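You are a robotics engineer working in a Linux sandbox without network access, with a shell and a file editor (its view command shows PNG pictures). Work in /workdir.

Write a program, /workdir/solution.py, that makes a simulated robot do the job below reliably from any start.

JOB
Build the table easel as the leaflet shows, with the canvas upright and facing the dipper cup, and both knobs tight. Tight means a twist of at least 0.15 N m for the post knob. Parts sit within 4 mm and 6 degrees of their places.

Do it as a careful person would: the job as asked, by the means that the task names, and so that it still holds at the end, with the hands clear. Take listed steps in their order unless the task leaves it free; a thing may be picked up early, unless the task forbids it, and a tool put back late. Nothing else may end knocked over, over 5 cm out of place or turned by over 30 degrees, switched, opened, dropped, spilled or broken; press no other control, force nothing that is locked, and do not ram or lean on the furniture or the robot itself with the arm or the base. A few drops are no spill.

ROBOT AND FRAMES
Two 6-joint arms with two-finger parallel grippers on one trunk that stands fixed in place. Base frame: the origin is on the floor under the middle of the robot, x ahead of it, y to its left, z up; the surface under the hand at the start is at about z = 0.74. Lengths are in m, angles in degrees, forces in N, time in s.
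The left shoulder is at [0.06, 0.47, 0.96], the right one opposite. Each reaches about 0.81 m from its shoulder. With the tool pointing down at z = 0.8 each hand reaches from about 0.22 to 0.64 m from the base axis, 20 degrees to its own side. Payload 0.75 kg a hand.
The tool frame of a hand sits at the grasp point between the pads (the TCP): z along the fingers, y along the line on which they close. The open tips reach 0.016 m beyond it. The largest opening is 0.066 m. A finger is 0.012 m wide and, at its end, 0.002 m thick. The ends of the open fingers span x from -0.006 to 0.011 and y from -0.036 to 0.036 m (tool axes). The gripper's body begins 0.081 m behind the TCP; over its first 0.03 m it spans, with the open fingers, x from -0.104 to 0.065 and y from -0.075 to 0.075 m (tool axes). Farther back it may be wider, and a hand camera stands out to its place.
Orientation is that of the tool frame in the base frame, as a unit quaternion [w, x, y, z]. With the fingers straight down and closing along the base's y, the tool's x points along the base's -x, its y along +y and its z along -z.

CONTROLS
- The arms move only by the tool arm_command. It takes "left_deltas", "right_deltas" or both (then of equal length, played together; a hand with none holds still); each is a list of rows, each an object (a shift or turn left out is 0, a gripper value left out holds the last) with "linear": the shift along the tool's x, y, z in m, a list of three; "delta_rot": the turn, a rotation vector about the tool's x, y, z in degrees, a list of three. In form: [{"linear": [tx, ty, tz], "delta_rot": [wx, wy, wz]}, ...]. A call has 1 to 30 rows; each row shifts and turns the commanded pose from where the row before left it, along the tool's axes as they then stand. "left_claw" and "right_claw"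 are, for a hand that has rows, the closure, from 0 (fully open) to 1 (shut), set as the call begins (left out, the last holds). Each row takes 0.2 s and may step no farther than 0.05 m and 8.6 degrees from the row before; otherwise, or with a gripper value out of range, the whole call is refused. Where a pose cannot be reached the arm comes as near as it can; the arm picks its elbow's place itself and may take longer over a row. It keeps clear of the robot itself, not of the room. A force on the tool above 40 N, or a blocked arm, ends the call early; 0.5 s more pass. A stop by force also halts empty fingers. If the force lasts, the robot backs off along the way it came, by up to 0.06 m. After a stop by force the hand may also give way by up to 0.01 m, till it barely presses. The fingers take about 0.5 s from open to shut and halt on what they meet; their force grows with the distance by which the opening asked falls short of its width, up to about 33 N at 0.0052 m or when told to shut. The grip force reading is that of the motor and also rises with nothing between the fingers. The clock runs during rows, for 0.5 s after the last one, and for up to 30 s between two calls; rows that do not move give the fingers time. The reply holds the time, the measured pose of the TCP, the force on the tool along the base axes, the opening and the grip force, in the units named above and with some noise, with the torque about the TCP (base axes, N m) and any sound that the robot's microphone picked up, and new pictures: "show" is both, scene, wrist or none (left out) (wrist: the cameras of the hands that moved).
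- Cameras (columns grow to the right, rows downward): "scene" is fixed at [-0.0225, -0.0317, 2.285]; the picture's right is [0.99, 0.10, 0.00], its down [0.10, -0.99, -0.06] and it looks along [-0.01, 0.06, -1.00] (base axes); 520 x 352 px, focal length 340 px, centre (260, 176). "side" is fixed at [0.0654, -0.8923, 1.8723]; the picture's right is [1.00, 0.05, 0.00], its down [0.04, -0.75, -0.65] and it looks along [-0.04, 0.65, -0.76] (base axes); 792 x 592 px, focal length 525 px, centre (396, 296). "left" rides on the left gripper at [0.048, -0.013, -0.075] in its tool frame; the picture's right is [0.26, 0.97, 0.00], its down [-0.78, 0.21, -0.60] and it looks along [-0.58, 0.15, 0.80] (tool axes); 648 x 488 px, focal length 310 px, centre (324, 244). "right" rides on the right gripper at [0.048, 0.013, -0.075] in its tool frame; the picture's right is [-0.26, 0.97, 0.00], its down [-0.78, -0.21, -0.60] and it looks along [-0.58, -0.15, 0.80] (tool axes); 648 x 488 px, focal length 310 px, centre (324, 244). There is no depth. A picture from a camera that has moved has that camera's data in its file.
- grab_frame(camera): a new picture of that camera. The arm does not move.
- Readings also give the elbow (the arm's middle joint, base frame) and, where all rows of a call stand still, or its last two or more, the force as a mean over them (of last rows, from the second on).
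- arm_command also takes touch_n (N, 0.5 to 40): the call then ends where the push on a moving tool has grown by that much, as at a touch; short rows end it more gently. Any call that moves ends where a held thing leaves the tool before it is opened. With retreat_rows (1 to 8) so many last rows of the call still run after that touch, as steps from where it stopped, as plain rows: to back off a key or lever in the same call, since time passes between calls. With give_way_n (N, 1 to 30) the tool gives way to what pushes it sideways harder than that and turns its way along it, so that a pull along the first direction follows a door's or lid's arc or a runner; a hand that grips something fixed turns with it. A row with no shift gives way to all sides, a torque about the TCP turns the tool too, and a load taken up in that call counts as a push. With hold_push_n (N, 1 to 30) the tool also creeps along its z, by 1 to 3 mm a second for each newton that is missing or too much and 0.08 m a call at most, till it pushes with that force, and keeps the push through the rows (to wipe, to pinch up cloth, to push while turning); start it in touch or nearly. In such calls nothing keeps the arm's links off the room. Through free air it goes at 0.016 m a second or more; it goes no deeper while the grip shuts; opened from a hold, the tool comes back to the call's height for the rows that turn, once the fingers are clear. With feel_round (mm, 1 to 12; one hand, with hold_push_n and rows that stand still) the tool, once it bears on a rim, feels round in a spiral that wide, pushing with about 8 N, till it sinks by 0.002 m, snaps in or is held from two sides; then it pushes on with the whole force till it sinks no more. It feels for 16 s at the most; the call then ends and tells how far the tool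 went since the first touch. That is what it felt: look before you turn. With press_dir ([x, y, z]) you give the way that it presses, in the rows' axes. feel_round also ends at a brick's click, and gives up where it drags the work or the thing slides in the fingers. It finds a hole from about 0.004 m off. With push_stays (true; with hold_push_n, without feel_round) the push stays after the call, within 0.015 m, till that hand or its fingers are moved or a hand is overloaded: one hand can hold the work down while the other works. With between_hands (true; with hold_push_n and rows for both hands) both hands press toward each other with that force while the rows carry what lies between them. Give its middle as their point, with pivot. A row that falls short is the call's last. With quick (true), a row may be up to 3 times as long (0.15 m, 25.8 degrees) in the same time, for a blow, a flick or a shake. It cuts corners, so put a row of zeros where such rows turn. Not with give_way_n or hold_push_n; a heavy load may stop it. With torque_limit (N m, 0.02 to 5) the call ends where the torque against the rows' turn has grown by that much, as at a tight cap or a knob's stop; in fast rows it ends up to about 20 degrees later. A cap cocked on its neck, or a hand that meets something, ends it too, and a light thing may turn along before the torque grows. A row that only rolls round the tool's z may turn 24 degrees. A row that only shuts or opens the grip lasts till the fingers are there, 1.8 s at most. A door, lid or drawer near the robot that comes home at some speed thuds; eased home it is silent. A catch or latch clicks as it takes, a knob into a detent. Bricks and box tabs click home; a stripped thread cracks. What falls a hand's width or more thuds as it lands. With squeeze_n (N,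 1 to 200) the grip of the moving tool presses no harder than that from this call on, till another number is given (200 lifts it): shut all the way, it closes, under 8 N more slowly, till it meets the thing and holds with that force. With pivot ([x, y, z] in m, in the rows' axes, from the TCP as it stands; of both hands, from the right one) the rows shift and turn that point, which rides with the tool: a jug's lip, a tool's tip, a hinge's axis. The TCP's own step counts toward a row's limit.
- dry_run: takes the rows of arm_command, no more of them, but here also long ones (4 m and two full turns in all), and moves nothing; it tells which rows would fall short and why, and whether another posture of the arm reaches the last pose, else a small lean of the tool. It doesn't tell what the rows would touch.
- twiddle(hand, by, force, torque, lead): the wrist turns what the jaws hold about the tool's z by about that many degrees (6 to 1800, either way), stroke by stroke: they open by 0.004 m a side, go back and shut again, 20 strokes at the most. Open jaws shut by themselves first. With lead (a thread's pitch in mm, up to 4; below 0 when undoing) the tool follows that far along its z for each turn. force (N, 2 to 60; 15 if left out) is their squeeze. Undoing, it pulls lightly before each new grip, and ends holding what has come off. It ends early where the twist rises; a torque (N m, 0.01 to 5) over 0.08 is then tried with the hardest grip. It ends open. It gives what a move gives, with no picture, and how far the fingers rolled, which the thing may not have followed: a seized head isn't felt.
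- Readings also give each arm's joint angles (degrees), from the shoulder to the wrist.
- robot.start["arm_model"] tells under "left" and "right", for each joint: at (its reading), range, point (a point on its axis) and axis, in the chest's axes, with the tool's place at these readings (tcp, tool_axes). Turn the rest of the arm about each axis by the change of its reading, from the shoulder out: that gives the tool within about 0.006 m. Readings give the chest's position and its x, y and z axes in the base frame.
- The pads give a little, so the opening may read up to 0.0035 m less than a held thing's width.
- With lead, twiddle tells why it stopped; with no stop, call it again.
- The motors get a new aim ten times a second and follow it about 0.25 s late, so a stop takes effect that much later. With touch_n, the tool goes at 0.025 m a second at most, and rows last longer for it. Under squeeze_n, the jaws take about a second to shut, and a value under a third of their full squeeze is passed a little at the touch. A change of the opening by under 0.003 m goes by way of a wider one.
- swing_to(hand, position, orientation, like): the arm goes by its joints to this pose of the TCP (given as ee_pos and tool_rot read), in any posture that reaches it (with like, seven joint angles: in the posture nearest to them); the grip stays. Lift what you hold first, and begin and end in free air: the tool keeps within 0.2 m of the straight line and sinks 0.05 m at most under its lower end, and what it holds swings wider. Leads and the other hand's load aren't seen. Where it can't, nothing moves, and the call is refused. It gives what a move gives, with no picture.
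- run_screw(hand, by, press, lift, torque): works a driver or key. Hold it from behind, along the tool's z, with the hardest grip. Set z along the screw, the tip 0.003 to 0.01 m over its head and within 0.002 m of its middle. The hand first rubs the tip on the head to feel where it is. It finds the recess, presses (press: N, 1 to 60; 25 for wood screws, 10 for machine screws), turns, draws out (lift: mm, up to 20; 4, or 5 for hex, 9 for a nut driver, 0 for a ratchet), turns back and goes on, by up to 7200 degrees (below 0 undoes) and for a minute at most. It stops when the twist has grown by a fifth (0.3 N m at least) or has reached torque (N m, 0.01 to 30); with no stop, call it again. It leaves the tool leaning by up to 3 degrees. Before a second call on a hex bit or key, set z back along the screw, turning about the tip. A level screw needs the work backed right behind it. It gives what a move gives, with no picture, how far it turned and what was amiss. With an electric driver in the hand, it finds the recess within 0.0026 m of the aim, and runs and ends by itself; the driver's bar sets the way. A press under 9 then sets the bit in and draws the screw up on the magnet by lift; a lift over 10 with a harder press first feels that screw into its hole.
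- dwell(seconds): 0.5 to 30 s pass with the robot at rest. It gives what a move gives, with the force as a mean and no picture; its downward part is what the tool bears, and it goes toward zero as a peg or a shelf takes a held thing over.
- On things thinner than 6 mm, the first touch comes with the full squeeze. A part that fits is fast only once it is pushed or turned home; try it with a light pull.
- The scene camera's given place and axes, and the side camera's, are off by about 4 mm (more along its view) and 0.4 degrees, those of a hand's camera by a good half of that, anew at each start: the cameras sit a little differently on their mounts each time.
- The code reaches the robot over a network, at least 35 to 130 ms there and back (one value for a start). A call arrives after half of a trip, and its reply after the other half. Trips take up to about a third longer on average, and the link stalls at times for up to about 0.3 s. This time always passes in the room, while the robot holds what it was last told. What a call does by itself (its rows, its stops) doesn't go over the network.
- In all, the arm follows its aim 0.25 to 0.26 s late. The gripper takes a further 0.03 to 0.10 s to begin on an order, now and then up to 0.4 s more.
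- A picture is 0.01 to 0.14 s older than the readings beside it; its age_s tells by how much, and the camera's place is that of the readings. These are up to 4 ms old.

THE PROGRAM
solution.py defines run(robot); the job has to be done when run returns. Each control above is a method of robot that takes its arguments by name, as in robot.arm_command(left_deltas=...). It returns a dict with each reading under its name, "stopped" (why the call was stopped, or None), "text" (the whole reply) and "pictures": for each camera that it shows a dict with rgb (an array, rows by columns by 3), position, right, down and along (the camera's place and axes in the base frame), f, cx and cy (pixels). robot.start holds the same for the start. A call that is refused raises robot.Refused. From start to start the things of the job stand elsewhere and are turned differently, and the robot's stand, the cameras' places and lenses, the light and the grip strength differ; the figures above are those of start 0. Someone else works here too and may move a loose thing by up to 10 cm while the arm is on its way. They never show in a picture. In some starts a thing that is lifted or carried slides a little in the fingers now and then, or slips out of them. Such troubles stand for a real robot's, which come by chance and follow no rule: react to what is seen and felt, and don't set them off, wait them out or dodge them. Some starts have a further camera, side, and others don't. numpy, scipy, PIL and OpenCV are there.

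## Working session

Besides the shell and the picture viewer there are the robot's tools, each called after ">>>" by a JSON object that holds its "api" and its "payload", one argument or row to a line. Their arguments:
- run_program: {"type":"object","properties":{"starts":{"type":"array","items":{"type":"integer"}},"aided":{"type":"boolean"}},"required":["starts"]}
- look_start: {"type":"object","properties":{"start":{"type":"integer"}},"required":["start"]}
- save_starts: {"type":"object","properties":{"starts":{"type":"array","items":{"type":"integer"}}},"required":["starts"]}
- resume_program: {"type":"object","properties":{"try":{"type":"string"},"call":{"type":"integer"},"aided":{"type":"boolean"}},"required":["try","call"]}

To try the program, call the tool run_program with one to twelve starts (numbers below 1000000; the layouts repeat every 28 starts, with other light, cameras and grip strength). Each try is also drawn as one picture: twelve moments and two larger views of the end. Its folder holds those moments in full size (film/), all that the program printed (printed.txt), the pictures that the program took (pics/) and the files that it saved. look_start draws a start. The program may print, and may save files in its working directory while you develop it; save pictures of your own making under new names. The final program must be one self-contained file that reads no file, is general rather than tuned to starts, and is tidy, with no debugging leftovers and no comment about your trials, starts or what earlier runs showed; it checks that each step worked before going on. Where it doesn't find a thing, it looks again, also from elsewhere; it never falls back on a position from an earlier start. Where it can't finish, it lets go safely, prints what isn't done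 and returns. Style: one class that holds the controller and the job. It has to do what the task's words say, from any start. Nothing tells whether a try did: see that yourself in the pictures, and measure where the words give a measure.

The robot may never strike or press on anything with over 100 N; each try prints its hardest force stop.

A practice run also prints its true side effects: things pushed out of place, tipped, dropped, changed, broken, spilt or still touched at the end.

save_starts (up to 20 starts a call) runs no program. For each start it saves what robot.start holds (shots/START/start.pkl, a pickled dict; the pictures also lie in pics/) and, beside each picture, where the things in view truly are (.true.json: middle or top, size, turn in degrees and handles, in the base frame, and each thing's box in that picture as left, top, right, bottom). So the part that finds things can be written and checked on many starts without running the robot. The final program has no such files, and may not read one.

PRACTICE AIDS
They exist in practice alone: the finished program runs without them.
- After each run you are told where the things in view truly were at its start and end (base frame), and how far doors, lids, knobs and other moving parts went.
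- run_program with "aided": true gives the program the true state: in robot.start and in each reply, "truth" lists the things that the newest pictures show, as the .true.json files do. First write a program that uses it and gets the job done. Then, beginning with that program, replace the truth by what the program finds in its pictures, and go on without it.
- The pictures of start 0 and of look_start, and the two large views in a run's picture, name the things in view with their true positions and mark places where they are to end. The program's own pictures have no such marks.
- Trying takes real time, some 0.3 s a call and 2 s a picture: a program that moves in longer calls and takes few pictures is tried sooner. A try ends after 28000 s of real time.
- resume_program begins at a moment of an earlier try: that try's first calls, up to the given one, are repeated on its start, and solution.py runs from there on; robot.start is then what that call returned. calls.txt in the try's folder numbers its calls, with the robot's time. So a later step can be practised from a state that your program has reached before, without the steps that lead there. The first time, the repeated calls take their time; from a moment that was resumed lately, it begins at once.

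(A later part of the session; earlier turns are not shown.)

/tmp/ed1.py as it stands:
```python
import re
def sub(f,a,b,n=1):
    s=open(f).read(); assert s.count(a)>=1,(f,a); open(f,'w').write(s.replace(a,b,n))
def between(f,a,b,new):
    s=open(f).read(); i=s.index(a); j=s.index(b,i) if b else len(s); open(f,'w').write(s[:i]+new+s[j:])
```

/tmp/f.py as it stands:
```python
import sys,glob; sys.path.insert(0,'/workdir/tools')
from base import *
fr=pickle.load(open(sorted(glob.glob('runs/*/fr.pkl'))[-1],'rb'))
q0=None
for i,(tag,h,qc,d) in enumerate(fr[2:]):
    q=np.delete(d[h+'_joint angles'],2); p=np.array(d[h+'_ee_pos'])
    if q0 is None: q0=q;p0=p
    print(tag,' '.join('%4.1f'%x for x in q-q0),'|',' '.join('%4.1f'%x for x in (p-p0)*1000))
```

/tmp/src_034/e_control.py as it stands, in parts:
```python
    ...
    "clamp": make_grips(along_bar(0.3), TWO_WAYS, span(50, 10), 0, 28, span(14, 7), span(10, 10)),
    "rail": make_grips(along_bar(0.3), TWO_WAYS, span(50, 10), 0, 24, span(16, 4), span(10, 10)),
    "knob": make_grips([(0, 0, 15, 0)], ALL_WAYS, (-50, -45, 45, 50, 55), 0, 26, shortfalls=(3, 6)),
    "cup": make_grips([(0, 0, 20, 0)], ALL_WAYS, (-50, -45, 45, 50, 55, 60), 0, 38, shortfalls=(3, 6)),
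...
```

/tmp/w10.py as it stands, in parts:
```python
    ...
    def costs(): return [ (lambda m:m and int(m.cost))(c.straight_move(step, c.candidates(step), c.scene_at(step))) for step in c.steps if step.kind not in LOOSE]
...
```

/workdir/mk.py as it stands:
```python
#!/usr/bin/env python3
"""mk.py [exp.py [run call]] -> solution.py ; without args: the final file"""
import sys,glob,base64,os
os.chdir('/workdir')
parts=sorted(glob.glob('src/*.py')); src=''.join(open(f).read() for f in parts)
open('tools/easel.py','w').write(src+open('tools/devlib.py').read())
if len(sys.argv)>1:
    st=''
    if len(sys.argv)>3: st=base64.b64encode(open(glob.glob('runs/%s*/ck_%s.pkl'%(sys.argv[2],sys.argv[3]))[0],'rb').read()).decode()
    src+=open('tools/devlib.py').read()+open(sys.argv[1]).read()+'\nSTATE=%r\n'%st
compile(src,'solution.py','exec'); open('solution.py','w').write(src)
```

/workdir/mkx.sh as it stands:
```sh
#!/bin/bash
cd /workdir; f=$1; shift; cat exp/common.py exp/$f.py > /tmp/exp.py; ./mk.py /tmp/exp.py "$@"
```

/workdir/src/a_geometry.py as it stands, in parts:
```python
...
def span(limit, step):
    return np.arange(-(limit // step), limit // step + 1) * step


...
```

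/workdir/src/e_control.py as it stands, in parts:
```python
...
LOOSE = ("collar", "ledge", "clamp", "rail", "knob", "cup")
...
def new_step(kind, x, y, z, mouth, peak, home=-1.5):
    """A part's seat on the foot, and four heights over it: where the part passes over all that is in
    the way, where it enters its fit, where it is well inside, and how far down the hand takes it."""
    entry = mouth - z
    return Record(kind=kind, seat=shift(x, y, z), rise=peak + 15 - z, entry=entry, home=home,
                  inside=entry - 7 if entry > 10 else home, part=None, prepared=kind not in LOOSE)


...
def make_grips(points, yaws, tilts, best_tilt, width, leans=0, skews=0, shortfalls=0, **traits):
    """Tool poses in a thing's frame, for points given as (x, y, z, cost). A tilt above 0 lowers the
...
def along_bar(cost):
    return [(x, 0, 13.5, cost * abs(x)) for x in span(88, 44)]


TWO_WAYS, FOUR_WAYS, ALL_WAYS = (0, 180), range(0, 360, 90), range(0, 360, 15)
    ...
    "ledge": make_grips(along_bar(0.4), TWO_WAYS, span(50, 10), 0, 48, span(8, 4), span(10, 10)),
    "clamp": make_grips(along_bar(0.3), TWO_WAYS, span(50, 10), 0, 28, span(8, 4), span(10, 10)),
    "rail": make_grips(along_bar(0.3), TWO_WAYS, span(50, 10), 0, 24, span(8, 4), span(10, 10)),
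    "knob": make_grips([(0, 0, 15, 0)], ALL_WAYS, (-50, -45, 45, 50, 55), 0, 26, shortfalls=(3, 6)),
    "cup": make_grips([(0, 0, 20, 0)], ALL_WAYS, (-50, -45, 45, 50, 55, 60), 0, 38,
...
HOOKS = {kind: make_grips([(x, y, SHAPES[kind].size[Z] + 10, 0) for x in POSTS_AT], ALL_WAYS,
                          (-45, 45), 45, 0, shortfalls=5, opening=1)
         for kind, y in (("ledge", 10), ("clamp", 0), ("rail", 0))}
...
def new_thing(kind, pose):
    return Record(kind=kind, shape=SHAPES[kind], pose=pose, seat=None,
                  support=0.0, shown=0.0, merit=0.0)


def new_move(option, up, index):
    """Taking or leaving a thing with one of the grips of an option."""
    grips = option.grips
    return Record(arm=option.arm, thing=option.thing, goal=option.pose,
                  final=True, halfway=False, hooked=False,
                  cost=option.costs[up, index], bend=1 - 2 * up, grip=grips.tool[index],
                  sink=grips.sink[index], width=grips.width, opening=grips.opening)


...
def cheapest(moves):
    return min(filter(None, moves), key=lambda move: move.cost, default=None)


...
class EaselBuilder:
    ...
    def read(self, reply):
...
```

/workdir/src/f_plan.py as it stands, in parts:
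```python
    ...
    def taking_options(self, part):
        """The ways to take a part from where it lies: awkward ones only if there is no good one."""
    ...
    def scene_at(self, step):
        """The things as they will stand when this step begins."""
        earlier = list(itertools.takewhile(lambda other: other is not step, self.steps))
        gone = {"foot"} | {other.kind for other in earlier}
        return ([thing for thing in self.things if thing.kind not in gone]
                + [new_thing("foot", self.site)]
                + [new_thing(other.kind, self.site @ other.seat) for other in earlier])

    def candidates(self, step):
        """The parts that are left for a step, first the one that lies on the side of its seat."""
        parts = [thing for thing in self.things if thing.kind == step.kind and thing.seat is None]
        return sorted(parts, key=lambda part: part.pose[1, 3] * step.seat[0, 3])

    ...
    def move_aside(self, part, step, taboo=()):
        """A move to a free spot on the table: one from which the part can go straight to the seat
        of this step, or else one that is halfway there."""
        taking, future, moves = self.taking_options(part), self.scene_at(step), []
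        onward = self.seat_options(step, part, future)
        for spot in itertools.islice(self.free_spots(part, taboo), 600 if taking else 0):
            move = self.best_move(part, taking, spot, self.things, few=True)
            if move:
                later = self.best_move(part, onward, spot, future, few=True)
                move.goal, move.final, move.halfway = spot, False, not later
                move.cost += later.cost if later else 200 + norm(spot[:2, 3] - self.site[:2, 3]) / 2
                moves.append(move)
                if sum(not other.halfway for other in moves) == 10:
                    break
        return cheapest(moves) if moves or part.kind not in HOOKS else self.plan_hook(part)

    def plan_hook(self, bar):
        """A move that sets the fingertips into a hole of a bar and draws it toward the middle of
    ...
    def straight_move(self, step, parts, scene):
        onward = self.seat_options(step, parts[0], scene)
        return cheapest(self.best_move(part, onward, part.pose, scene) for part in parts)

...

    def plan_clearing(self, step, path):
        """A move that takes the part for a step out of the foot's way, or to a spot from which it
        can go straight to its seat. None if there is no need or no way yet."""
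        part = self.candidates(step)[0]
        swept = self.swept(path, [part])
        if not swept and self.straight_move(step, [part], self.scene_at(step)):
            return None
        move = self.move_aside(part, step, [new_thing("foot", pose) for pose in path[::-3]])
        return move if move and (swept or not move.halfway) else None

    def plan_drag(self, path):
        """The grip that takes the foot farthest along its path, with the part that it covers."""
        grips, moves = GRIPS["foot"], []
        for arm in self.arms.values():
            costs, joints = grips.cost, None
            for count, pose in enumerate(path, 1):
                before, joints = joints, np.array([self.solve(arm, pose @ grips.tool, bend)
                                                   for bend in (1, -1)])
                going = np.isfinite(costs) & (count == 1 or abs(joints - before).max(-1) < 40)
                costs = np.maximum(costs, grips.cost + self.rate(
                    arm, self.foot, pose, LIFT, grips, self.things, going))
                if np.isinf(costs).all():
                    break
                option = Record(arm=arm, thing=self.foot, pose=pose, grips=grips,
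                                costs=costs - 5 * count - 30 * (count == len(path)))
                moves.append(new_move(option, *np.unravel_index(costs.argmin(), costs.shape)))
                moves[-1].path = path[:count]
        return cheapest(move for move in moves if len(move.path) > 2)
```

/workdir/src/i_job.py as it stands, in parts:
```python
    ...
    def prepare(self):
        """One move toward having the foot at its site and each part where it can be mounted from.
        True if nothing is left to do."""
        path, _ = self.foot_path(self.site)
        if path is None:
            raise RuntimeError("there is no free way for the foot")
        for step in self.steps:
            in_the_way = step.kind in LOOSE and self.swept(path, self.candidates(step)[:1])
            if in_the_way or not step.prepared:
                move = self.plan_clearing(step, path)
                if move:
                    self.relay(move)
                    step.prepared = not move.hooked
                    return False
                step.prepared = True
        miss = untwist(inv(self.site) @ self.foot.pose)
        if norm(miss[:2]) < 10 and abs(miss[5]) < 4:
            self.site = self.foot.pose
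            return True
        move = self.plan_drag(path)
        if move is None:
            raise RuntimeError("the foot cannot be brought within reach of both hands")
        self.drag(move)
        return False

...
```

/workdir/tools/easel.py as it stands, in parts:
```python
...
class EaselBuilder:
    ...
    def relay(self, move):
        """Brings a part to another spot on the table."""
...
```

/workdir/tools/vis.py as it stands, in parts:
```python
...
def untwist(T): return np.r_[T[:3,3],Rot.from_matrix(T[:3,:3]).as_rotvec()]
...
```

```bash
cd /workdir; ls; ls /tmp/*.py /tmp/*.sh 2>&1 | head -50 | tr '\n' ' '; ls runs/042_start179 | head -5; grep -n "hooked" src/*.py; ls shots | head -3; ls shots/0 shots/0/pics
```

```text
exp
lg
mk.py
mkx.sh
pics
py
runs
shots
solution.py
src
st
start0
tools
va
view
vm
vm2
/tmp/a.py /tmp/a1.py /tmp/a2.py /tmp/a3.py /tmp/a4.py /tmp/a5.py /tmp/a6.py /tmp/a7.py /tmp/a8.py /tmp/a9.py /tmp/b.py /tmp/b1.py /tmp/c1.py /tmp/c2.py /tmp/c3.py /tmp/c4.py /tmp/c5.py /tmp/c6.py /tmp/c7.py /tmp/d7.py /tmp/dn.py /tmp/e.py /tmp/e1.py /tmp/e2.py /tmp/e5.py /tmp/ed1.py /tmp/exp.py /tmp/f.py /tmp/f2.py /tmp/far.py /tmp/fm.py /tmp/g.py /tmp/h1.py /tmp/h2.py /tmp/k.py /tmp/k2.py /tmp/k3.py /tmp/map.py /tmp/near.py /tmp/p1.py /tmp/p2.py /tmp/p3.py /tmp/prof.py /tmp/s1.py /tmp/sl.py /tmp/t.py /tmp/t1.py /tmp/t2.py /tmp/t3.py /tmp/t4.py calls.txt
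ck_123.pkl
ck_142.pkl
ck_164.pkl
ck_185.pkl
src/e_control.py:111:                  final=True, halfway=False, hooked=False,
src/f_plan.py:120:                    move.final, move.hooked = False, True
src/g_handle.py:51:        if move.hooked:
src/i_job.py:31:                    step.prepared = not move.hooked
0
1
10
shots/0:
pics
start.pkl

shots/0/pics:
000_left.json
000_left.png
000_left.true.json
000_right.json
000_right.png
000_right.true.json
000_scene.json
000_scene.png
000_scene.true.json
000_side.json
000_side.png
000_side.true.json
```

```bash
cd /workdir; python3 - <<'EOF'
exec(open('/tmp/ed1.py').read())
sub('src/f_plan.py','''        return cheapest(moves) if moves or part.kind not in HOOKS else self.plan_hook(part)
''','''        return cheapest(moves)
''')
sub('src/f_plan.py','''        of this step, or else one that is halfway there."""
        taking, future, moves = self.taking_options(part), self.scene_at(step), []
''','''        of this step, or else one that is halfway there. A bar with no sure grip is hooked."""
        taking, future, moves = self.taking_options(part), self.scene_at(step), []
        if part.kind in HOOKS and all(option.costs.min() > 90 for option in taking):
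            move = self.plan_hook(part)
            if move:
                return move
''')
sub('src/e_control.py','''    """A part's seat on the foot, and four heights over it: where the part passes over all that is in
    the way, where it enters its fit, where it is well inside, and how far down the hand takes it."""''','''    """A part's seat on the foot, and four heights over it: where the part clears all that is in the
    way, where it enters its fit, where it is well inside, and how far down the hand takes it."""''')
EOF
awk 'length>100' src/*.py; ./mk.py; ./vm 20 11 19 6
```

```text
6 ok 676 calls 1568 s  routes 60 tries 857 cpu 18
11 ok 688 calls 1598 s seek hook rail [ 257. -297.] routes 62 tries 896 cpu 24
19 ok 742 calls 1720 s seek hook rail [259. -90.] routes 69 tries 684 cpu 18
20 ok 688 calls 1595 s  routes 63 tries 751 cpu 16
```

```bash
cd /workdir; python3 - <<'EOF'
exec(open('/tmp/ed1.py').read())
sub('src/f_plan.py','return move if move and (swept or not move.halfway) else None','return move if move and (swept or move.cost < 160) else None')
sub('src/f_plan.py','can go straight to its seat. None if there is no need or no way yet."""','can go straight to its seat. None if there is no need or no good way yet."""')
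sub('src/e_control.py','''    return Record(arm=option.arm, thing=option.thing, goal=option.pose,
                  final=True, halfway=False, hooked=False,
''','''    return Record(arm=option.arm, thing=option.thing, goal=option.pose, final=True, hooked=False,
''')
EOF
awk 'length>100' src/*.py; ./mk.py; ./vm $(seq 0 27) | cut -c1-170
```

```text
0 ok 692 calls 1612 s  routes 63 tries 827 cpu 13
1 ok 672 calls 1559 s cruise 20 [11. 14.] None routes 59 tries 944 cpu 13
2 ok 590 calls 1374 s  routes 53 tries 666 cpu 12
3 ok 672 calls 1563 s cruise 12 [20. 10.] cup routes 61 tries 1156 cpu 14
4 ok 641 calls 1487 s  routes 57 tries 639 cpu 15
5 ok 630 calls 1468 s  routes 57 tries 711 cpu 13
6 ok 676 calls 1568 s  routes 60 tries 857 cpu 21
7 ok 676 calls 1568 s  routes 62 tries 779 cpu 17
8 ok 661 calls 1531 s cruise 20 [20. 10.] cup routes 57 tries 1098 cpu 15
9 ok 666 calls 1548 s  routes 61 tries 709 cpu 13
10 ok 649 calls 1511 s  routes 58 tries 833 cpu 14
11 ok 688 calls 1598 s seek hook rail [ 257. -297.] routes 62 tries 896 cpu 23
12 ok 701 calls 1632 s seek hook rail [ 242. -243.] cruise 20 [11. 14.] None routes 65 tries 1315 cpu 15
13 ok 710 calls 1655 s  routes 65 tries 803 cpu 16
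14 ok 609 calls 1416 s cruise 20 [20. 10.] cup routes 55 tries 815 cpu 11
15 ok 637 calls 1485 s cruise 20 [11. 13.] None routes 57 tries 1099 cpu 13
16 ok 671 calls 1560 s cruise 20 [18. 10.] cup routes 61 tries 926 cpu 12
17 ok 677 calls 1580 s  routes 59 tries 931 cpu 13
18 ok 647 calls 1502 s  routes 57 tries 671 cpu 13
19 ok 742 calls 1720 s seek hook rail [259. -90.] routes 69 tries 684 cpu 18
20 ok 689 calls 1602 s seek hook clamp [591.  59.] cruise 12 [20. 10.] cup routes 65 tries 1062 cpu 13
21 ok 623 calls 1458 s cruise 20 [11. 11.] None routes 56 tries 968 cpu 16
22 ok 646 calls 1505 s cruise 12 [20. 10.] cup routes 58 tries 1051 cpu 12
23 ok 614 calls 1428 s  routes 55 tries 590 cpu 14
24 ok 672 calls 1569 s cruise 20 [11. 20.] None cruise 20 [20. 15.] knob routes 62 tries 1276 cpu 18
25 ok 678 calls 1571 s  routes 61 tries 930 cpu 13
26 ok 675 calls 1573 s cruise 20 [20. 10.] cup routes 63 tries 830 cpu 18
27 ok 612 calls 1423 s  routes 55 tries 659 cpu 11
```

```bash
cd /workdir; rm -rf /tmp/src_043; cp -r src /tmp/src_043; ./mkx.sh full
```

```text
(no output)
```

>>> {"api": "run_program", "payload": {
  "starts": [230,207,208,213,215,216,195,217,218,219,220,221],
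  "aided": true
}}

```text
start 230: the program ran to its end; ended at 1522 s after 892 calls; force stops 0; side effects: none; picture: runs/043_start230/film.png
truly, at the start (base frame, m): easel foot middle [0.498, -0.05, 0.759], turned -90.0 degrees; easel post middle [0.492, 0.242, 0.851], turned -67.0 degrees; square collar middle [0.33, -0.076, 0.753], turned -130.0 degrees; easel post middle [0.519, 0.177, 0.851], turned -67.0 degrees; square collar middle [0.643, -0.025, 0.753], turned 1.0 degrees; grooved ledge middle [0.348, 0.261, 0.748], turned 78.0 degrees; landscape canvas middle [0.613, -0.334, 0.791], turned -54.0 degrees; clamp bar middle [0.444, -0.314, 0.748], turned -99.0 degrees; head rail middle [0.33, -0.235, 0.746], turned 88.0 degrees; dipper cup middle [0.38, 0.086, 0.754], turned -92.0 degrees; post knob middle [0.522, -0.432, 0.748], turned 133.0 degrees; post knob middle [0.58, -0.231, 0.748], turned -120.0 degrees; post holder middle [0.505, 0.21, 0.753], turned -67.0 degrees; canvas rest middle [0.613, -0.334, 0.748], turned -54.0 degrees
truly, at the end (base frame, m): easel foot middle [0.347, -0.02, 0.759], turned -92.0 degrees; easel post middle [0.372, 0.059, 0.855], turned 177.0 degrees; square collar middle [0.373, 0.059, 0.791], turned 88.0 degrees; easel post middle [0.366, -0.102, 0.855], turned 176.0 degrees; square collar middle [0.366, -0.101, 0.791], turned -93.0 degrees; grooved ledge middle [0.359, -0.021, 0.812], turned -92.0 degrees; landscape canvas middle [0.369, -0.021, 0.86], turned -92.0 degrees; clamp bar middle [0.369, -0.022, 0.909], turned 88.0 degrees; head rail middle [0.37, -0.021, 0.942], turned -92.0 degrees; dipper cup middle [0.304, -0.019, 0.766], turned 92.0 degrees; post knob middle [0.366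, -0.102, 0.956], turned 42.0 degrees; post knob middle [0.372, 0.059, 0.956], turned -58.0 degrees
! REFUSED 451 swing_to it found no way there; nothing moved [14.569505798423592, -52.88860051561613, 0.0, 99.2
The easel is built.

start 207: the program ran to its end; ended at 1629 s after 926 calls; force stops 0; side effects: none; picture: runs/043_start207/film.png
truly, at the start (base frame, m): easel foot middle [0.472, -0.072, 0.759], turned -77.0 degrees; easel post middle [0.525, 0.175, 0.851], turned -80.0 degrees; square collar middle [0.313, 0.165, 0.753], turned 73.0 degrees; easel post middle [0.537, 0.106, 0.851], turned -80.0 degrees; square collar middle [0.649, 0.189, 0.753], turned -99.0 degrees; grooved ledge middle [0.227, 0.201, 0.748], turned -82.0 degrees; landscape canvas middle [0.546, -0.331, 0.791], turned -93.0 degrees; clamp bar middle [0.326, -0.489, 0.748], turned -162.0 degrees; head rail middle [0.207, -0.297, 0.746], turned -91.0 degrees; dipper cup middle [0.248, -0.094, 0.754], turned -48.0 degrees; post knob middle [0.309, -0.327, 0.748], turned 84.0 degrees; post knob middle [0.376, -0.311, 0.748], turned -171.0 degrees; post holder middle [0.531, 0.14, 0.753], turned -80.0 degrees; canvas rest middle [0.546, -0.331, 0.748], turned -93.0 degrees; leaflet middle [0.704, -0.312, 0.873], turned -88.0 degrees
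truly, at the end (base frame, m): easel foot middle [0.352, -0.007, 0.759], turned -89.0 degrees; easel post middle [0.372, 0.073, 0.855], turned -180.0 degrees; square collar middle [0.372, 0.074, 0.791], turned -179.0 degrees; easel post middle [0.375, -0.086, 0.855], turned 180.0 degrees; square collar middle [0.375, -0.086, 0.791], turned 1.0 degrees; grooved ledge middle [0.364, -0.006, 0.812], turned -89.0 degrees; landscape canvas middle [0.373, -0.006, 0.86], turned -89.0 degrees; clamp bar middle [0.373, -0.007, 0.909], turned 91.0 degrees; head rail middle [0.374, -0.006, 0.942], turned 91.0 degrees; dipper cup middle [0.308, -0.008, 0.766], turned -152.0 degrees; post knob middle [0.375, -0.086, 0.956], turned -14.0 degrees; post knob middle [0.372, 0.073, 0.956], turned 55.0 degrees; long frame moulding middle [0.37, 0.49, 0.751], turned -2.0 degrees
The easel is built.

start 208: the program ran to its end; ended at 1442 s after 864 calls; force stops 0; side effects: none; picture: runs/043_start208/film.png
truly, at the start (base frame, m): easel foot middle [0.447, 0.123, 0.759], turned 174.0 degrees; easel post middle [0.467, 0.343, 0.851], turned -55.0 degrees; square collar middle [0.313, 0.338, 0.753], turned -18.0 degrees; easel post middle [0.506, 0.285, 0.851], turned -55.0 degrees; square collar middle [0.393, 0.436, 0.753], turned 111.0 degrees; grooved ledge middle [0.232, 0.274, 0.748], turned -105.0 degrees; landscape canvas middle [0.474, -0.196, 0.791], turned -107.0 degrees; clamp bar middle [0.321, -0.178, 0.748], turned 125.0 degrees; head rail middle [0.192, -0.243, 0.746], turned 98.0 degrees; dipper cup middle [0.432, -0.04, 0.754], turned 141.0 degrees; post knob middle [0.265, 0.067, 0.748], turned 24.0 degrees; post knob middle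 [0.497, -0.079, 0.748], turned 165.0 degrees; canvas rest middle [0.474, -0.196, 0.748], turned -107.0 degrees; post holder middle [0.486, 0.314, 0.753], turned -55.0 degrees; leaflet middle [0.661, -0.253, 0.873], turned -86.0 degrees
truly, at the end (base frame, m): easel foot middle [0.343, 0.007, 0.759], turned -92.0 degrees; easel post middle [0.367, 0.087, 0.855], turned 177.0 degrees; square collar middle [0.367, 0.087, 0.791], turned -92.0 degrees; easel post middle [0.362, -0.073, 0.855], turned 177.0 degrees; square collar middle [0.363, -0.073, 0.791], turned -92.0 degrees; grooved ledge middle [0.355, 0.007, 0.812], turned -92.0 degrees; landscape canvas middle [0.364, 0.007, 0.86], turned -92.0 degrees; clamp bar middle [0.365, 0.007, 0.909], turned 88.0 degrees; head rail middle [0.365, 0.007, 0.942], turned -92.0 degrees; dipper cup middle [0.299, 0.009, 0.766], turned -58.0 degrees; post knob middle [0.367, 0.086, 0.956], turned -80.0 degrees; post knob middle [0.362, -0.073, 0.956], turned 76.0 degrees; manikin forearm middle [0.395, -0.56, 0.784], turned -90.0 degrees
The easel is built.

start 213: the program ran to its end; ended at 1422 s after 822 calls; force stops 0; side effects: none; picture: runs/043_start213/film.png
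truly, at the start (base frame, m): easel foot middle [0.44, -0.035, 0.759], turned 88.0 degrees; easel post middle [0.435, 0.262, 0.851], turned -79.0 degrees; square collar middle [0.235, 0.022, 0.753], turned -173.0 degrees; easel post middle [0.448, 0.193, 0.851], turned -79.0 degrees; square collar middle [0.248, 0.127, 0.753], turned -123.0 degrees; grooved ledge middle [0.232, 0.274, 0.748], turned 104.0 degrees; landscape canvas middle [0.482, -0.301, 0.791], turned -100.0 degrees; clamp bar middle [0.282, -0.255, 0.748], turned -107.0 degrees; head rail middle [0.399, -0.329, 0.746], turned 97.0 degrees; dipper cup middle [0.314, -0.066, 0.754], turned -4.0 degrees; post knob middle [0.256, -0.044, 0.748], turned -39.0 degrees; post knob middle [0.518, -0.186, 0.748], turned 90.0 degrees; post holder middle [0.441, 0.227, 0.753], turned -79.0 degrees; canvas rest middle [0.482, -0.301, 0.748], turned -100.0 degrees; leaflet middle [0.703, -0.212, 0.873], turned -86.0 degrees
truly, at the end (base frame, m): easel foot middle [0.34, 0.001, 0.759], turned -87.0 degrees; easel post middle [0.358, 0.082, 0.855], turned -177.0 degrees; square collar middle [0.367, -0.078, 0.791], turned 3.0 degrees; easel post middle [0.367, -0.078, 0.855], turned -179.0 degrees; square collar middle [0.358, 0.082, 0.791], turned -177.0 degrees; grooved ledge middle [0.352, 0.002, 0.812], turned -87.0 degrees; landscape canvas middle [0.362, 0.002, 0.86], turned -87.0 degrees; clamp bar middle [0.362, 0.002, 0.909], turned 93.0 degrees; head rail middle [0.363, 0.002, 0.942], turned 93.0 degrees; dipper cup middle [0.296, -0.002, 0.766], turned -122.0 degrees; post knob middle [0.358, 0.082, 0.956], turned 30.0 degrees; post knob middle [0.367, -0.078, 0.956], turned -7.0 degrees
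! REFUSED 379 swing_to it found no way there; nothing moved [57.243521100914634, -13.562393248628807, 0.0, 110
The easel is built.

start 215: the program ran to its end; ended at 872 s after 538 calls; force stops 0; side effects: none; picture: runs/043_start215/film.png
truly, at the start (base frame, m): easel foot middle [0.433, 0.092, 0.759], turned -71.0 degrees; easel post middle [0.504, 0.404, 0.851], turned -98.0 degrees; square collar middle [0.38, 0.42, 0.753], turned 72.0 degrees; easel post middle [0.495, 0.334, 0.851], turned -98.0 degrees; square collar middle [0.265, 0.3, 0.753], turned -112.0 degrees; grooved ledge middle [0.316, 0.439, 0.748], turned 88.0 degrees; landscape canvas middle [0.47, -0.166, 0.791], turned -91.0 degrees; clamp bar middle [0.363, -0.168, 0.748], turned 104.0 degrees; head rail middle [0.209, -0.06, 0.746], turned -88.0 degrees; dipper cup middle [0.271, 0.044, 0.754], turned 175.0 degrees; post knob middle [0.549, -0.157, 0.748], turned -109.0 degrees; post knob middle [0.272, 0.106, 0.748], turned 148.0 degrees; canvas rest middle [0.47, -0.166, 0.748], turned -91.0 degrees; post holder middle [0.5, 0.369, 0.753], turned -98.0 degrees; leaflet middle [0.704, -0.126, 0.873], turned -90.0 degrees
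truly, at the end (base frame, m): easel foot middle [0.349, 0.001, 0.759], turned -102.0 degrees; easel post middle [0.388, 0.076, 0.855], turned 78.0 degrees; square collar middle [0.354, -0.081, 0.791], turned -12.0 degrees; easel post middle [0.355, -0.08, 0.855], turned 78.0 degrees; square collar middle [0.388, 0.075, 0.791], turned -12.0 degrees; grooved ledge middle [0.362, 0.0, 0.812], turned -102.0 degrees; landscape canvas middle [0.372, -0.002, 0.86], turned -102.0 degrees; clamp bar middle [0.371, -0.001, 0.909], turned -102.0 degrees; head rail middle [0.209, -0.06, 0.746], turned -88.0 degrees; dipper cup middle [0.302, 0.227, 0.754], turned 22.0 degrees; post knob middle [0.549, -0.157, 0.748], turned -109.0 degrees; post knob middle [0.251, 0.1, 0.748], turned 0.0 degrees; manikin forearm middle [0.395, -0.51, 0.784], turned -90.0 degrees; manikin forearm middle [0.395, -0.57, 0.784], turned -90.0 degrees; manikin shin middle [0.465, -0.51, 0.786], turned -90.0 degrees
Stopped: the rail cannot be reached.
Not done: rail, knob, knob, cup.

start 216: the program ran to its end; ended at 1488 s after 844 calls; force stops 0; side effects: none; picture: runs/043_start216/film.png
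truly, at the start (base frame, m): easel foot middle [0.5, 0.099, 0.759], turned -85.0 degrees; easel post middle [0.562, 0.389, 0.851], turned -82.0 degrees; square collar middle [0.327, 0.15, 0.753], turned -12.0 degrees; easel post middle [0.572, 0.319, 0.851], turned -82.0 degrees; square collar middle [0.705, 0.44, 0.753], turned -144.0 degrees; grooved ledge middle [0.438, 0.358, 0.748], turned 91.0 degrees; landscape canvas middle [0.564, -0.103, 0.791], turned -94.0 degrees; clamp bar middle [0.641, 0.059, 0.748], turned 87.0 degrees; head rail middle [0.634, -0.18, 0.746], turned -89.0 degrees; dipper cup middle [0.468, -0.084, 0.754], turned -134.0 degrees; post knob middle [0.344, 0.04, 0.748], turned -132.0 degrees; post knob middle [0.459, -0.225, 0.748], turned -78.0 degrees; canvas rest middle [0.564, -0.103, 0.748], turned -94.0 degrees; post holder middle [0.567, 0.354, 0.753], turned -82.0 degrees
truly, at the end (base frame, m): easel foot middle [0.346, 0.009, 0.759], turned -90.0 degrees; easel post middle [0.367, 0.089, 0.855], turned 180.0 degrees; square collar middle [0.368, -0.071, 0.791], turned 90.0 degrees; easel post middle [0.368, -0.071, 0.855], turned 179.0 degrees; square collar middle [0.368, 0.089, 0.791], turned -180.0 degrees; grooved ledge middle [0.358, 0.009, 0.812], turned -90.0 degrees; landscape canvas middle [0.367, 0.009, 0.86], turned -90.0 degrees; clamp bar middle [0.367, 0.009, 0.909], turned 90.0 degrees; head rail middle [0.368, 0.008, 0.942], turned 90.0 degrees; dipper cup middle [0.302, 0.008, 0.766], turned 119.0 degrees; post knob middle [0.367, 0.089, 0.956], turned 111.0 degrees
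! REFUSED 84 swing_to it found no way there; nothing moved [50.45821036894093, 36.420335526425184, 0.0, 49.790
The easel is built.

start 195: the program ran to its end; ended at 1329 s after 787 calls; force stops 0; side effects: none; picture: runs/043_start195/film.png
truly, at the start (base frame, m): easel foot middle [0.423, 0.025, 0.759], turned -84.0 degrees; easel post middle [0.607, 0.141, 0.851], turned -70.0 degrees; square collar middle [0.306, 0.267, 0.753], turned -165.0 degrees; easel post middle [0.631, 0.075, 0.851], turned -70.0 degrees; square collar middle [0.3, 0.098, 0.753], turned -176.0 degrees; grooved ledge middle [0.411, 0.293, 0.748], turned 83.0 degrees; landscape canvas middle [0.543, -0.224, 0.791], turned -81.0 degrees; clamp bar middle [0.449, -0.372, 0.748], turned -89.0 degrees; head rail middle [0.343, -0.251, 0.746], turned -96.0 degrees; dipper cup middle [0.265, -0.038, 0.754], turned 17.0 degrees; post knob middle [0.547, -0.02, 0.748], turned -53.0 degrees; post knob middle [0.463, -0.165, 0.748], turned 67.0 degrees; canvas rest middle [0.543, -0.224, 0.748], turned -81.0 degrees
truly, at the end (base frame, m): easel foot middle [0.342, 0.005, 0.759], turned -89.0 degrees; easel post middle [0.365, -0.075, 0.855], turned -91.0 degrees; square collar middle [0.363, 0.085, 0.791], turned -89.0 degrees; easel post middle [0.363, 0.085, 0.855], turned -90.0 degrees; square collar middle [0.365, -0.075, 0.791], turned -90.0 degrees; grooved ledge middle [0.354, 0.005, 0.812], turned -89.0 degrees; landscape canvas middle [0.363, 0.005, 0.86], turned -89.0 degrees; clamp bar middle [0.364, 0.005, 0.909], turned -89.0 degrees; head rail middle [0.364, 0.005, 0.942], turned -89.0 degrees; dipper cup middle [0.298, 0.005, 0.766],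 turned -78.0 degrees; post knob middle [0.363, 0.085, 0.956], turned 24.0 degrees; post knob middle [0.365, -0.075, 0.956], turned -26.0 degrees
Looking again: the rail slipped out of the fingers.
The easel is built.

start 217: the program ran to its end; ended at 1466 s after 840 calls; force stops 0; side effects: none; picture: runs/043_start217/film.png
truly, at the start (base frame, m): easel foot middle [0.371, 0.032, 0.759], turned 75.0 degrees; easel post middle [0.537, 0.275, 0.851], turned -90.0 degrees; square collar middle [0.542, 0.079, 0.753], turned 71.0 degrees; easel post middle [0.537, 0.205, 0.851], turned -90.0 degrees; square collar middle [0.227, 0.094, 0.753], turned -179.0 degrees; grooved ledge middle [0.391, 0.331, 0.748], turned -73.0 degrees; landscape canvas middle [0.399, -0.208, 0.791], turned -78.0 degrees; clamp bar middle [0.292, -0.23, 0.748], turned -87.0 degrees; head rail middle [0.237, -0.136, 0.746], turned -92.0 degrees; dipper cup middle [0.281, 0.25, 0.754], turned -98.0 degrees; post knob middle [0.525, -0.245, 0.748], turned -177.0 degrees; post knob middle [0.564, -0.131, 0.748], turned 26.0 degrees; post holder middle [0.537, 0.24, 0.753], turned -90.0 degrees; canvas rest middle [0.399, -0.208, 0.748], turned -78.0 degrees
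truly, at the end (base frame, m): easel foot middle [0.342, 0.0, 0.759], turned -90.0 degrees; easel post middle [0.363, 0.08, 0.855], turned 180.0 degrees; square collar middle [0.365, -0.08, 0.791], turned 90.0 degrees; easel post middle [0.365, -0.08, 0.855], turned 179.0 degrees; square collar middle [0.364, 0.08, 0.791], turned 90.0 degrees; grooved ledge middle [0.354, 0.0, 0.812], turned -90.0 degrees; landscape canvas middle [0.364, 0.0, 0.86], turned -90.0 degrees; clamp bar middle [0.364, 0.0, 0.909], turned -90.0 degrees; head rail middle [0.364, 0.0, 0.942], turned -89.0 degrees; dipper cup middle [0.299, -0.002, 0.766], turned 77.0 degrees; post knob middle [0.365, -0.08, 0.956], turned 98.0 degrees; post knob middle [0.363, 0.08, 0.956], turned -165.0 degrees
Looking again: the clamp is not where it was.
The easel is built.

start 218: the program ran to its end; ended at 1388 s after 831 calls; force stops 0; side effects: none; picture: runs/043_start218/film.png
truly, at the start (base frame, m): easel foot middle [0.475, 0.129, 0.759], turned 179.0 degrees; easel post middle [0.691, 0.274, 0.851], turned -80.0 degrees; square collar middle [0.572, 0.342, 0.753], turned -49.0 degrees; easel post middle [0.704, 0.205, 0.851], turned -80.0 degrees; square collar middle [0.605, 0.257, 0.753], turned -124.0 degrees; grooved ledge middle [0.405, 0.371, 0.748], turned -83.0 degrees; landscape canvas middle [0.478, -0.051, 0.791], turned -92.0 degrees; clamp bar middle [0.392, -0.097, 0.748], turned -96.0 degrees; head rail middle [0.297, -0.162, 0.746], turned -81.0 degrees; dipper cup middle [0.314, 0.304, 0.754], turned -69.0 degrees; post knob middle [0.665, 0.088, 0.748], turned -171.0 degrees; post knob middle [0.626, -0.061, 0.748], turned -141.0 degrees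; canvas rest middle [0.478, -0.051, 0.748], turned -92.0 degrees; post holder middle [0.698, 0.239, 0.753], turned -80.0 degrees; long frame moulding middle [0.47, 0.691, 0.751], turned -2.0 degrees
truly, at the end (base frame, m): easel foot middle [0.345, 0.011, 0.759], turned -91.0 degrees; easel post middle [0.367, -0.069, 0.855], turned 178.0 degrees; square collar middle [0.368, 0.091, 0.791], turned -91.0 degrees; easel post middle [0.368, 0.091, 0.855], turned 178.0 degrees; square collar middle [0.367, -0.069, 0.791], turned -1.0 degrees; grooved ledge middle [0.358, 0.011, 0.812], turned -91.0 degrees; landscape canvas middle [0.368, 0.01, 0.86], turned -90.0 degrees; clamp bar middle [0.368, 0.011, 0.909], turned -91.0 degrees; head rail middle [0.368, 0.011, 0.942], turned 90.0 degrees; dipper cup middle [0.301, 0.012, 0.766], turned -72.0 degrees; post knob middle [0.369, 0.091, 0.956], turned -7.0 degrees; post knob middle [0.367, -0.069, 0.956], turned -161.0 degrees
Looking again: the foot is not where it was.
The easel is built.

start 219: the program ran to its end; ended at 1355 s after 755 calls; force stops 0; side effects: none; picture: runs/043_start219/film.png
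truly, at the start (base frame, m): easel foot middle [0.435, 0.093, 0.759], turned -90.0 degrees; easel post middle [0.429, 0.395, 0.851], turned -95.0 degrees; square collar middle [0.559, 0.143, 0.753], turned 118.0 degrees; easel post middle [0.423, 0.325, 0.851], turned -95.0 degrees; square collar middle [0.714, 0.338, 0.753], turned 152.0 degrees; grooved ledge middle [0.299, 0.393, 0.748], turned 103.0 degrees; landscape canvas middle [0.501, -0.209, 0.791], turned -79.0 degrees; clamp bar middle [0.306, 0.125, 0.748], turned -100.0 degrees; head rail middle [0.301, -0.136, 0.746], turned -120.0 degrees; dipper cup middle [0.522, 0.282, 0.754], turned -52.0 degrees; post knob middle [0.422, -0.104, 0.748], turned 1.0 degrees; post knob middle [0.423, -0.227, 0.748], turned 57.0 degrees; post holder middle [0.426, 0.36, 0.753], turned -95.0 degrees; canvas rest middle [0.501, -0.209, 0.748], turned -79.0 degrees
truly, at the end (base frame, m): easel foot middle [0.351, 0.015, 0.759], turned -89.0 degrees; easel post middle [0.372, 0.095, 0.855], turned 91.0 degrees; square collar middle [0.375, -0.065, 0.791], turned -180.0 degrees; easel post middle [0.375, -0.065, 0.855], turned 89.0 degrees; square collar middle [0.372, 0.095, 0.791], turned -179.0 degrees; grooved ledge middle [0.363, 0.015, 0.812], turned -89.0 degrees; landscape canvas middle [0.373, 0.015, 0.86], turned -89.0 degrees; clamp bar middle [0.373, 0.015, 0.909], turned 91.0 degrees; head rail middle [0.373, 0.015, 0.942], turned -89.0 degrees; dipper cup middle [0.307, 0.015, 0.766], turned 23.0 degrees; post knob middle [0.372, 0.095, 0.956], turned -22.0 degrees; post knob middle [0.375, -0.065, 0.956], turned 39.0 degrees; manikin forearm middle [0.445, -0.51, 0.784], turned -90.0 degrees
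The easel is built.

start 220: the program ran to its end; ended at 1632 s after 958 calls; force stops 0; side effects: none; picture: runs/043_start220/film.png
truly, at the start (base frame, m): easel foot middle [0.447, 0.019, 0.759], turned 94.0 degrees; easel post middle [0.605, 0.216, 0.851], turned -60.0 degrees; square collar middle [0.609, 0.049, 0.753], turned 179.0 degrees; easel post middle [0.639, 0.155, 0.851], turned -60.0 degrees; square collar middle [0.262, 0.109, 0.753], turned 136.0 degrees; grooved ledge middle [0.441, 0.276, 0.748], turned 133.0 degrees; landscape canvas middle [0.466, -0.29, 0.791], turned -86.0 degrees; clamp bar middle [0.332, -0.238, 0.748], turned -94.0 degrees; head rail middle [0.275, -0.297, 0.746], turned -95.0 degrees; dipper cup middle [0.326, -0.088, 0.754], turned 169.0 degrees; post knob middle [0.48, -0.2, 0.748], turned 83.0 degrees; post knob middle [0.47, -0.133, 0.748], turned 131.0 degrees; post holder middle [0.622, 0.185, 0.753], turned -60.0 degrees; canvas rest middle [0.466, -0.29, 0.748], turned -86.0 degrees
truly, at the end (base frame, m): easel foot middle [0.35, 0.002, 0.759], turned -93.0 degrees; easel post middle [0.368, -0.079, 0.855], turned 176.0 degrees; square collar middle [0.368, -0.079, 0.791], turned 177.0 degrees; easel post middle [0.376, 0.081, 0.855], turned -93.0 degrees; square collar middle [0.376, 0.081, 0.791], turned 177.0 degrees; grooved ledge middle [0.362, 0.002, 0.812], turned -93.0 degrees; landscape canvas middle [0.372, 0.002, 0.86], turned -93.0 degrees; clamp bar middle [0.372, 0.001, 0.909], turned 87.0 degrees; head rail middle [0.372, 0.002, 0.942], turned 88.0 degrees; dipper cup middle [0.306, 0.005, 0.766], turned 75.0 degrees; post knob middle [0.368, -0.079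, 0.956], turned 141.0 degrees; post knob middle [0.376, 0.081, 0.956], turned -61.0 degrees
Looking again: the ledge slipped out of the fingers.
The easel is built.

start 221: the program ran to its end; ended at 1570 s after 887 calls; force stops 0; side effects: none; picture: runs/043_start221/film.png
truly, at the start (base frame, m): easel foot middle [0.485, 0.028, 0.759], turned -75.0 degrees; easel post middle [0.514, 0.295, 0.851], turned -79.0 degrees; square collar middle [0.616, 0.244, 0.753], turned -5.0 degrees; easel post middle [0.527, 0.227, 0.851], turned -79.0 degrees; square collar middle [0.585, 0.417, 0.753], turned -31.0 degrees; grooved ledge middle [0.361, 0.294, 0.748], turned 118.0 degrees; landscape canvas middle [0.588, -0.208, 0.791], turned -108.0 degrees; clamp bar middle [0.482, -0.23, 0.748], turned 85.0 degrees; head rail middle [0.315, -0.123, 0.746], turned -103.0 degrees; dipper cup middle [0.314, 0.032, 0.754], turned 25.0 degrees; post knob middle [0.415, -0.22, 0.748], turned 87.0 degrees; post knob middle [0.623, 0.143, 0.748], turned 102.0 degrees; post holder middle [0.52, 0.261, 0.753], turned -79.0 degrees; canvas rest middle [0.588, -0.208, 0.748], turned -108.0 degrees
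truly, at the end (base frame, m): easel foot middle [0.344, -0.001, 0.759], turned -87.0 degrees; easel post middle [0.361, 0.08, 0.855], turned -178.0 degrees; square collar middle [0.371, -0.08, 0.791], turned 3.0 degrees; easel post middle [0.371, -0.08, 0.855], turned -178.0 degrees; square collar middle [0.362, 0.08, 0.791], turned 93.0 degrees; grooved ledge middle [0.356, -0.001, 0.812], turned -87.0 degrees; landscape canvas middle [0.366, 0.0, 0.86], turned -87.0 degrees; clamp bar middle [0.366, 0.0, 0.909], turned -87.0 degrees; head rail middle [0.366, 0.0, 0.942], turned 94.0 degrees; dipper cup middle [0.299, -0.005, 0.766], turned -8.0 degrees; post knob middle [0.371, -0.08, 0.956], turned -11.0 degrees; post knob middle [0.361, 0.08, 0.956], turned -85.0 degrees
   STOPPED 435 swing_to stopped (left hand): the held thing left the tool; the commanded pose is now the measu
Looking again: the ledge slipped out of the fingers.
Looking again: the knob is not where it was.
The easel is built.
```

```bash
cd /workdir; ./lg 043 215 | grep -E "take|HOOK|site|CK prepare|find rail" | head -24 | cut -c1-130; for s in 207 208 216; do echo == $s; ./lg 043 $s | grep -A12 HOOK | cut -c1-150; done
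```

```text
[101 137s] find rail [206. -60. 740.] 91 m 0.69 s 0.97/436 err 3/1 
[101 137s] site [340.   0.] -105.00000000000001 front 186.0
[101 137s] CK prepare cpu 24
[101 137s] take collar left cost 28 tilt 46 [380. 421. 740.] [375. 225.]
[122 186s] CK prepare cpu 25
[122 186s] take collar left cost 38 tilt 52 [375. 225. 740.] [ 275. -175.]
[143 221s] CK prepare cpu 29
[143 221s] take clamp right cost 42 tilt 15 [ 359. -169.  741.] [ 375. -275.]
[170 259s] CK prepare cpu 30
[170 259s] take knob left cost 26 tilt 0 [270. 105. 742.] [250. 100.]
[194 298s] CK prepare cpu 31
[194 298s] take cup left cost 14 tilt 30 [268.  44. 741.] [300. 225.]
[217 333s] CK prepare cpu 32
[217 333s] take foot left cost -147 tilt 0 [430.  91. 740.] final
[240 374s] CK prepare cpu 34
[240 374s] take post left cost 0 tilt 55 [494. 333. 747.] final
[274 432s] take post left cost 0 tilt 55 [505. 403. 746.] final
[314 493s] take collar left cost 29 tilt 46 [263. 301. 739.] [375. 150.]
[343 536s] take collar left cost 11 tilt 55 [376. 150. 740.] final
[377 597s] take collar right cost 17 tilt 54 [ 272. -174.  739.] final
[417 664s] take ledge left cost 25 tilt 16 [315. 439. 741.] final
[459 735s] take canvas right cost 20 tilt -20 [ 466. -168.  747.] final
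[491 797s] take clamp right cost 14 tilt 15 [ 377. -278.  741.] final
== 207
[152 233s] HOOK rail right cost 25 [ 203. -292.] [ 253. -292.]
[159 246s]   locate rail [ 0.1  3.  -0.4 -0.9] sup 0.91/47 err 9/0
[162 252s]   settled in 1 [-0.4  0.3 -0.1]
[167 262s] CK seek rail cpu 24
[167 262s]   at [ 200. -292.  740.]
[167 262s] CK withdraw cpu 24
[179 277s] find rail [ 250. -292.  739.] 87 m 0.63 s 0.98/136 err 7/0 
[179 277s] find rail [ 239. -299.  751.] 87 m 0.18 s 0.57/55 err 19/0 roll 90 pitch -0
    truth head rail [0.254, -0.297, 0.746] -93.0 0 [0.74, 0.752] 
[179 277s] CK prepare cpu 26
[179 277s] take rail right cost 68 tilt 0 [ 250. -292.  739.] [ 350. -225.]
[183 284s]   locate rail [ 1.6  0.4 -0.3 -0.2] sup 0.95/41 err 8/0
[188 296s]   settled in 3 [-0.5  0.3  0.8]
== 208
[183 285s] HOOK rail right cost 26 [ 189. -245.] [ 239. -245.]
[189 294s]   locate rail [ 1.4  2.4 -0.1  0.1] sup 0.94/94 err 6/1
[193 303s]   settled in 2 [-0.8 -0.3  0.6]
[198 313s] CK seek rail cpu 26
[198 313s]   at [ 186. -244.  740.]
[198 313s] CK withdraw cpu 26
[214 332s] find rail [ 235. -247.  740.] 99 m 0.52 s 0.89/113 err 4/0 
[214 332s] find rail [ 236. -252.  749.] -81 m 0.19 s 0.58/57 err 12/0 roll 90 pitch 1
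    truth head rail [0.238, -0.245, 0.746] 99.0 0 [0.74, 0.752] 
[214 332s] CK prepare cpu 28
[214 332s] take rail right cost 89 tilt 0 [ 235. -247.  740.] [ 275. -300.]
[218 340s]   locate rail [-1.5  0.1 -0.1 -0. ] sup 0.85/45 err 5/0
[222 349s]   settled in 2 [-0.1 -0.3  0.9]
== 216
[123 196s] HOOK clamp left cost 28 [641.  57.] [611.  57.]
[129 206s]   locate clamp [ 0.7 -1.2 -0.2 -0.3] sup 0.93/55 err 2/0
[132 212s]   settled in 1 [ 0.5 -0.3 -0. ]
[139 223s] CK seek clamp cpu 24
[139 223s]   at [643.  58. 740.]
[139 223s] CK withdraw cpu 24
[154 239s] find clamp [628.  60. 740.] 100 m 0.48 s 0.95/202 err 1/0 
[154 239s] find clamp [603.  58. 754.] 112 m 0.06 s 0.34/185 err 29/12 roll 90 pitch 1
[154 239s] find clamp [627.  47. 758.] -77 m 0.04 s 0.29/331 err 23/3 roll 180 pitch -1
    truth clamp bar [0.628, 0.061, 0.748] 100.0 0 [0.74, 0.756] 
[154 239s] CK prepare cpu 27
[154 239s] take clamp left cost 93 tilt -40 [628.  60. 740.] [300. 375.]
[157 247s]   locate clamp [ 0.4  0.5  0.1 -0. ] sup 0.86/55 err 1/0
```

```bash
cd /workdir; python3 - <<'EOF'
exec(open('/tmp/ed1.py').read())
sub('src/e_control.py','''    "rail": make_grips(along_bar(0.3), TWO_WAYS, span(50, 10), 0, 24, span(8, 4), span(10, 10)),
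''','''    "rail": make_grips(along_bar(0.3), TWO_WAYS, span(50, 10), 0, 24, span(16, 4), span(10, 10)),
''')
sub('src/e_control.py','''0, 28, span(8, 4), span(10, 10)),''','''0, 28, span(12, 4), span(10, 10)),''')
sub('src/f_plan.py','option.costs.min() > 90','option.costs.min() > 70')
between('src/f_plan.py','    def plan_clearing(self, step, path):','    def plan_drag','''    def plan_clearing(self, step, path):
        """A move that takes the part for a step out of the foot's way, or to a spot from which it
        can go straight to its seat. None if there is no need or no good way yet."""
        part = self.candidates(step)[0]
        swept = self.swept(path, [part])
        if not swept and (step.prepared or self.straight_move(step, [part], self.scene_at(step))):
            step.prepared = True
            return None
        move = self.move_aside(part, step, [new_thing("foot", pose) for pose in path[::-3]])
        return move if move and (swept or move.cost < 160) else None

''')
between('src/i_job.py','''            in_the_way = step.kind in LOOSE''','''        miss = untwist(''','''            move = step.kind in LOOSE and self.plan_clearing(step, path)
            if move:
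                self.relay(move)
                step.prepared = not move.hooked
                return False
''')
sub('src/e_control.py','part=None, prepared=kind not in LOOSE)','part=None, prepared=False)')
EOF
awk 'length>100' src/*.py; ./mk.py; ./vm $(seq 0 27) | cut -c1-170
```

```text
0 ok 692 calls 1612 s  routes 63 tries 827 cpu 13
1 ok 672 calls 1559 s cruise 20 [11. 14.] None routes 59 tries 944 cpu 12
2 ok 590 calls 1374 s  routes 53 tries 666 cpu 11
3 ok 666 calls 1550 s cruise 12 [20. 10.] cup routes 61 tries 1016 cpu 12
4 ok 645 calls 1496 s  routes 57 tries 674 cpu 12
5 ok 630 calls 1468 s  routes 57 tries 711 cpu 11
6 ok 676 calls 1568 s  routes 60 tries 857 cpu 16
7 ok 684 calls 1585 s  routes 62 tries 883 cpu 18
8 ok 661 calls 1531 s cruise 20 [20. 10.] cup routes 57 tries 1098 cpu 12
9 ok 666 calls 1548 s  routes 61 tries 709 cpu 11
10 ok 649 calls 1511 s  routes 58 tries 833 cpu 11
11 ok 690 calls 1602 s seek hook rail [ 257. -297.] routes 62 tries 976 cpu 25
12 ok 704 calls 1638 s seek hook rail [ 242. -243.] routes 65 tries 1135 cpu 13
13 ok 706 calls 1646 s  routes 65 tries 707 cpu 15
14 ok 609 calls 1416 s cruise 20 [20. 10.] cup routes 55 tries 815 cpu 11
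15 ok 636 calls 1483 s  routes 57 tries 794 cpu 14
16 ok 671 calls 1560 s cruise 20 [18. 10.] cup routes 61 tries 926 cpu 12
17 ok 677 calls 1580 s  routes 59 tries 931 cpu 15
18 ok 649 calls 1506 s  routes 57 tries 799 cpu 18
19 ok 742 calls 1720 s seek hook rail [259. -90.] routes 69 tries 684 cpu 18
20 ok 705 calls 1637 s seek hook clamp [591.  89.] routes 65 tries 716 cpu 15
21 ok 621 calls 1453 s  routes 57 tries 738 cpu 14
22 ok 646 calls 1505 s cruise 12 [20. 10.] cup routes 58 tries 1051 cpu 13
23 ok 614 calls 1428 s  routes 55 tries 590 cpu 13
24 ok 659 calls 1540 s  routes 61 tries 851 cpu 20
25 ok 678 calls 1571 s  routes 61 tries 930 cpu 12
26 ok 635 calls 1483 s cruise 20 [20. 10.] cup routes 60 tries 797 cpu 20
27 ok 612 calls 1423 s  routes 55 tries 659 cpu 11
```

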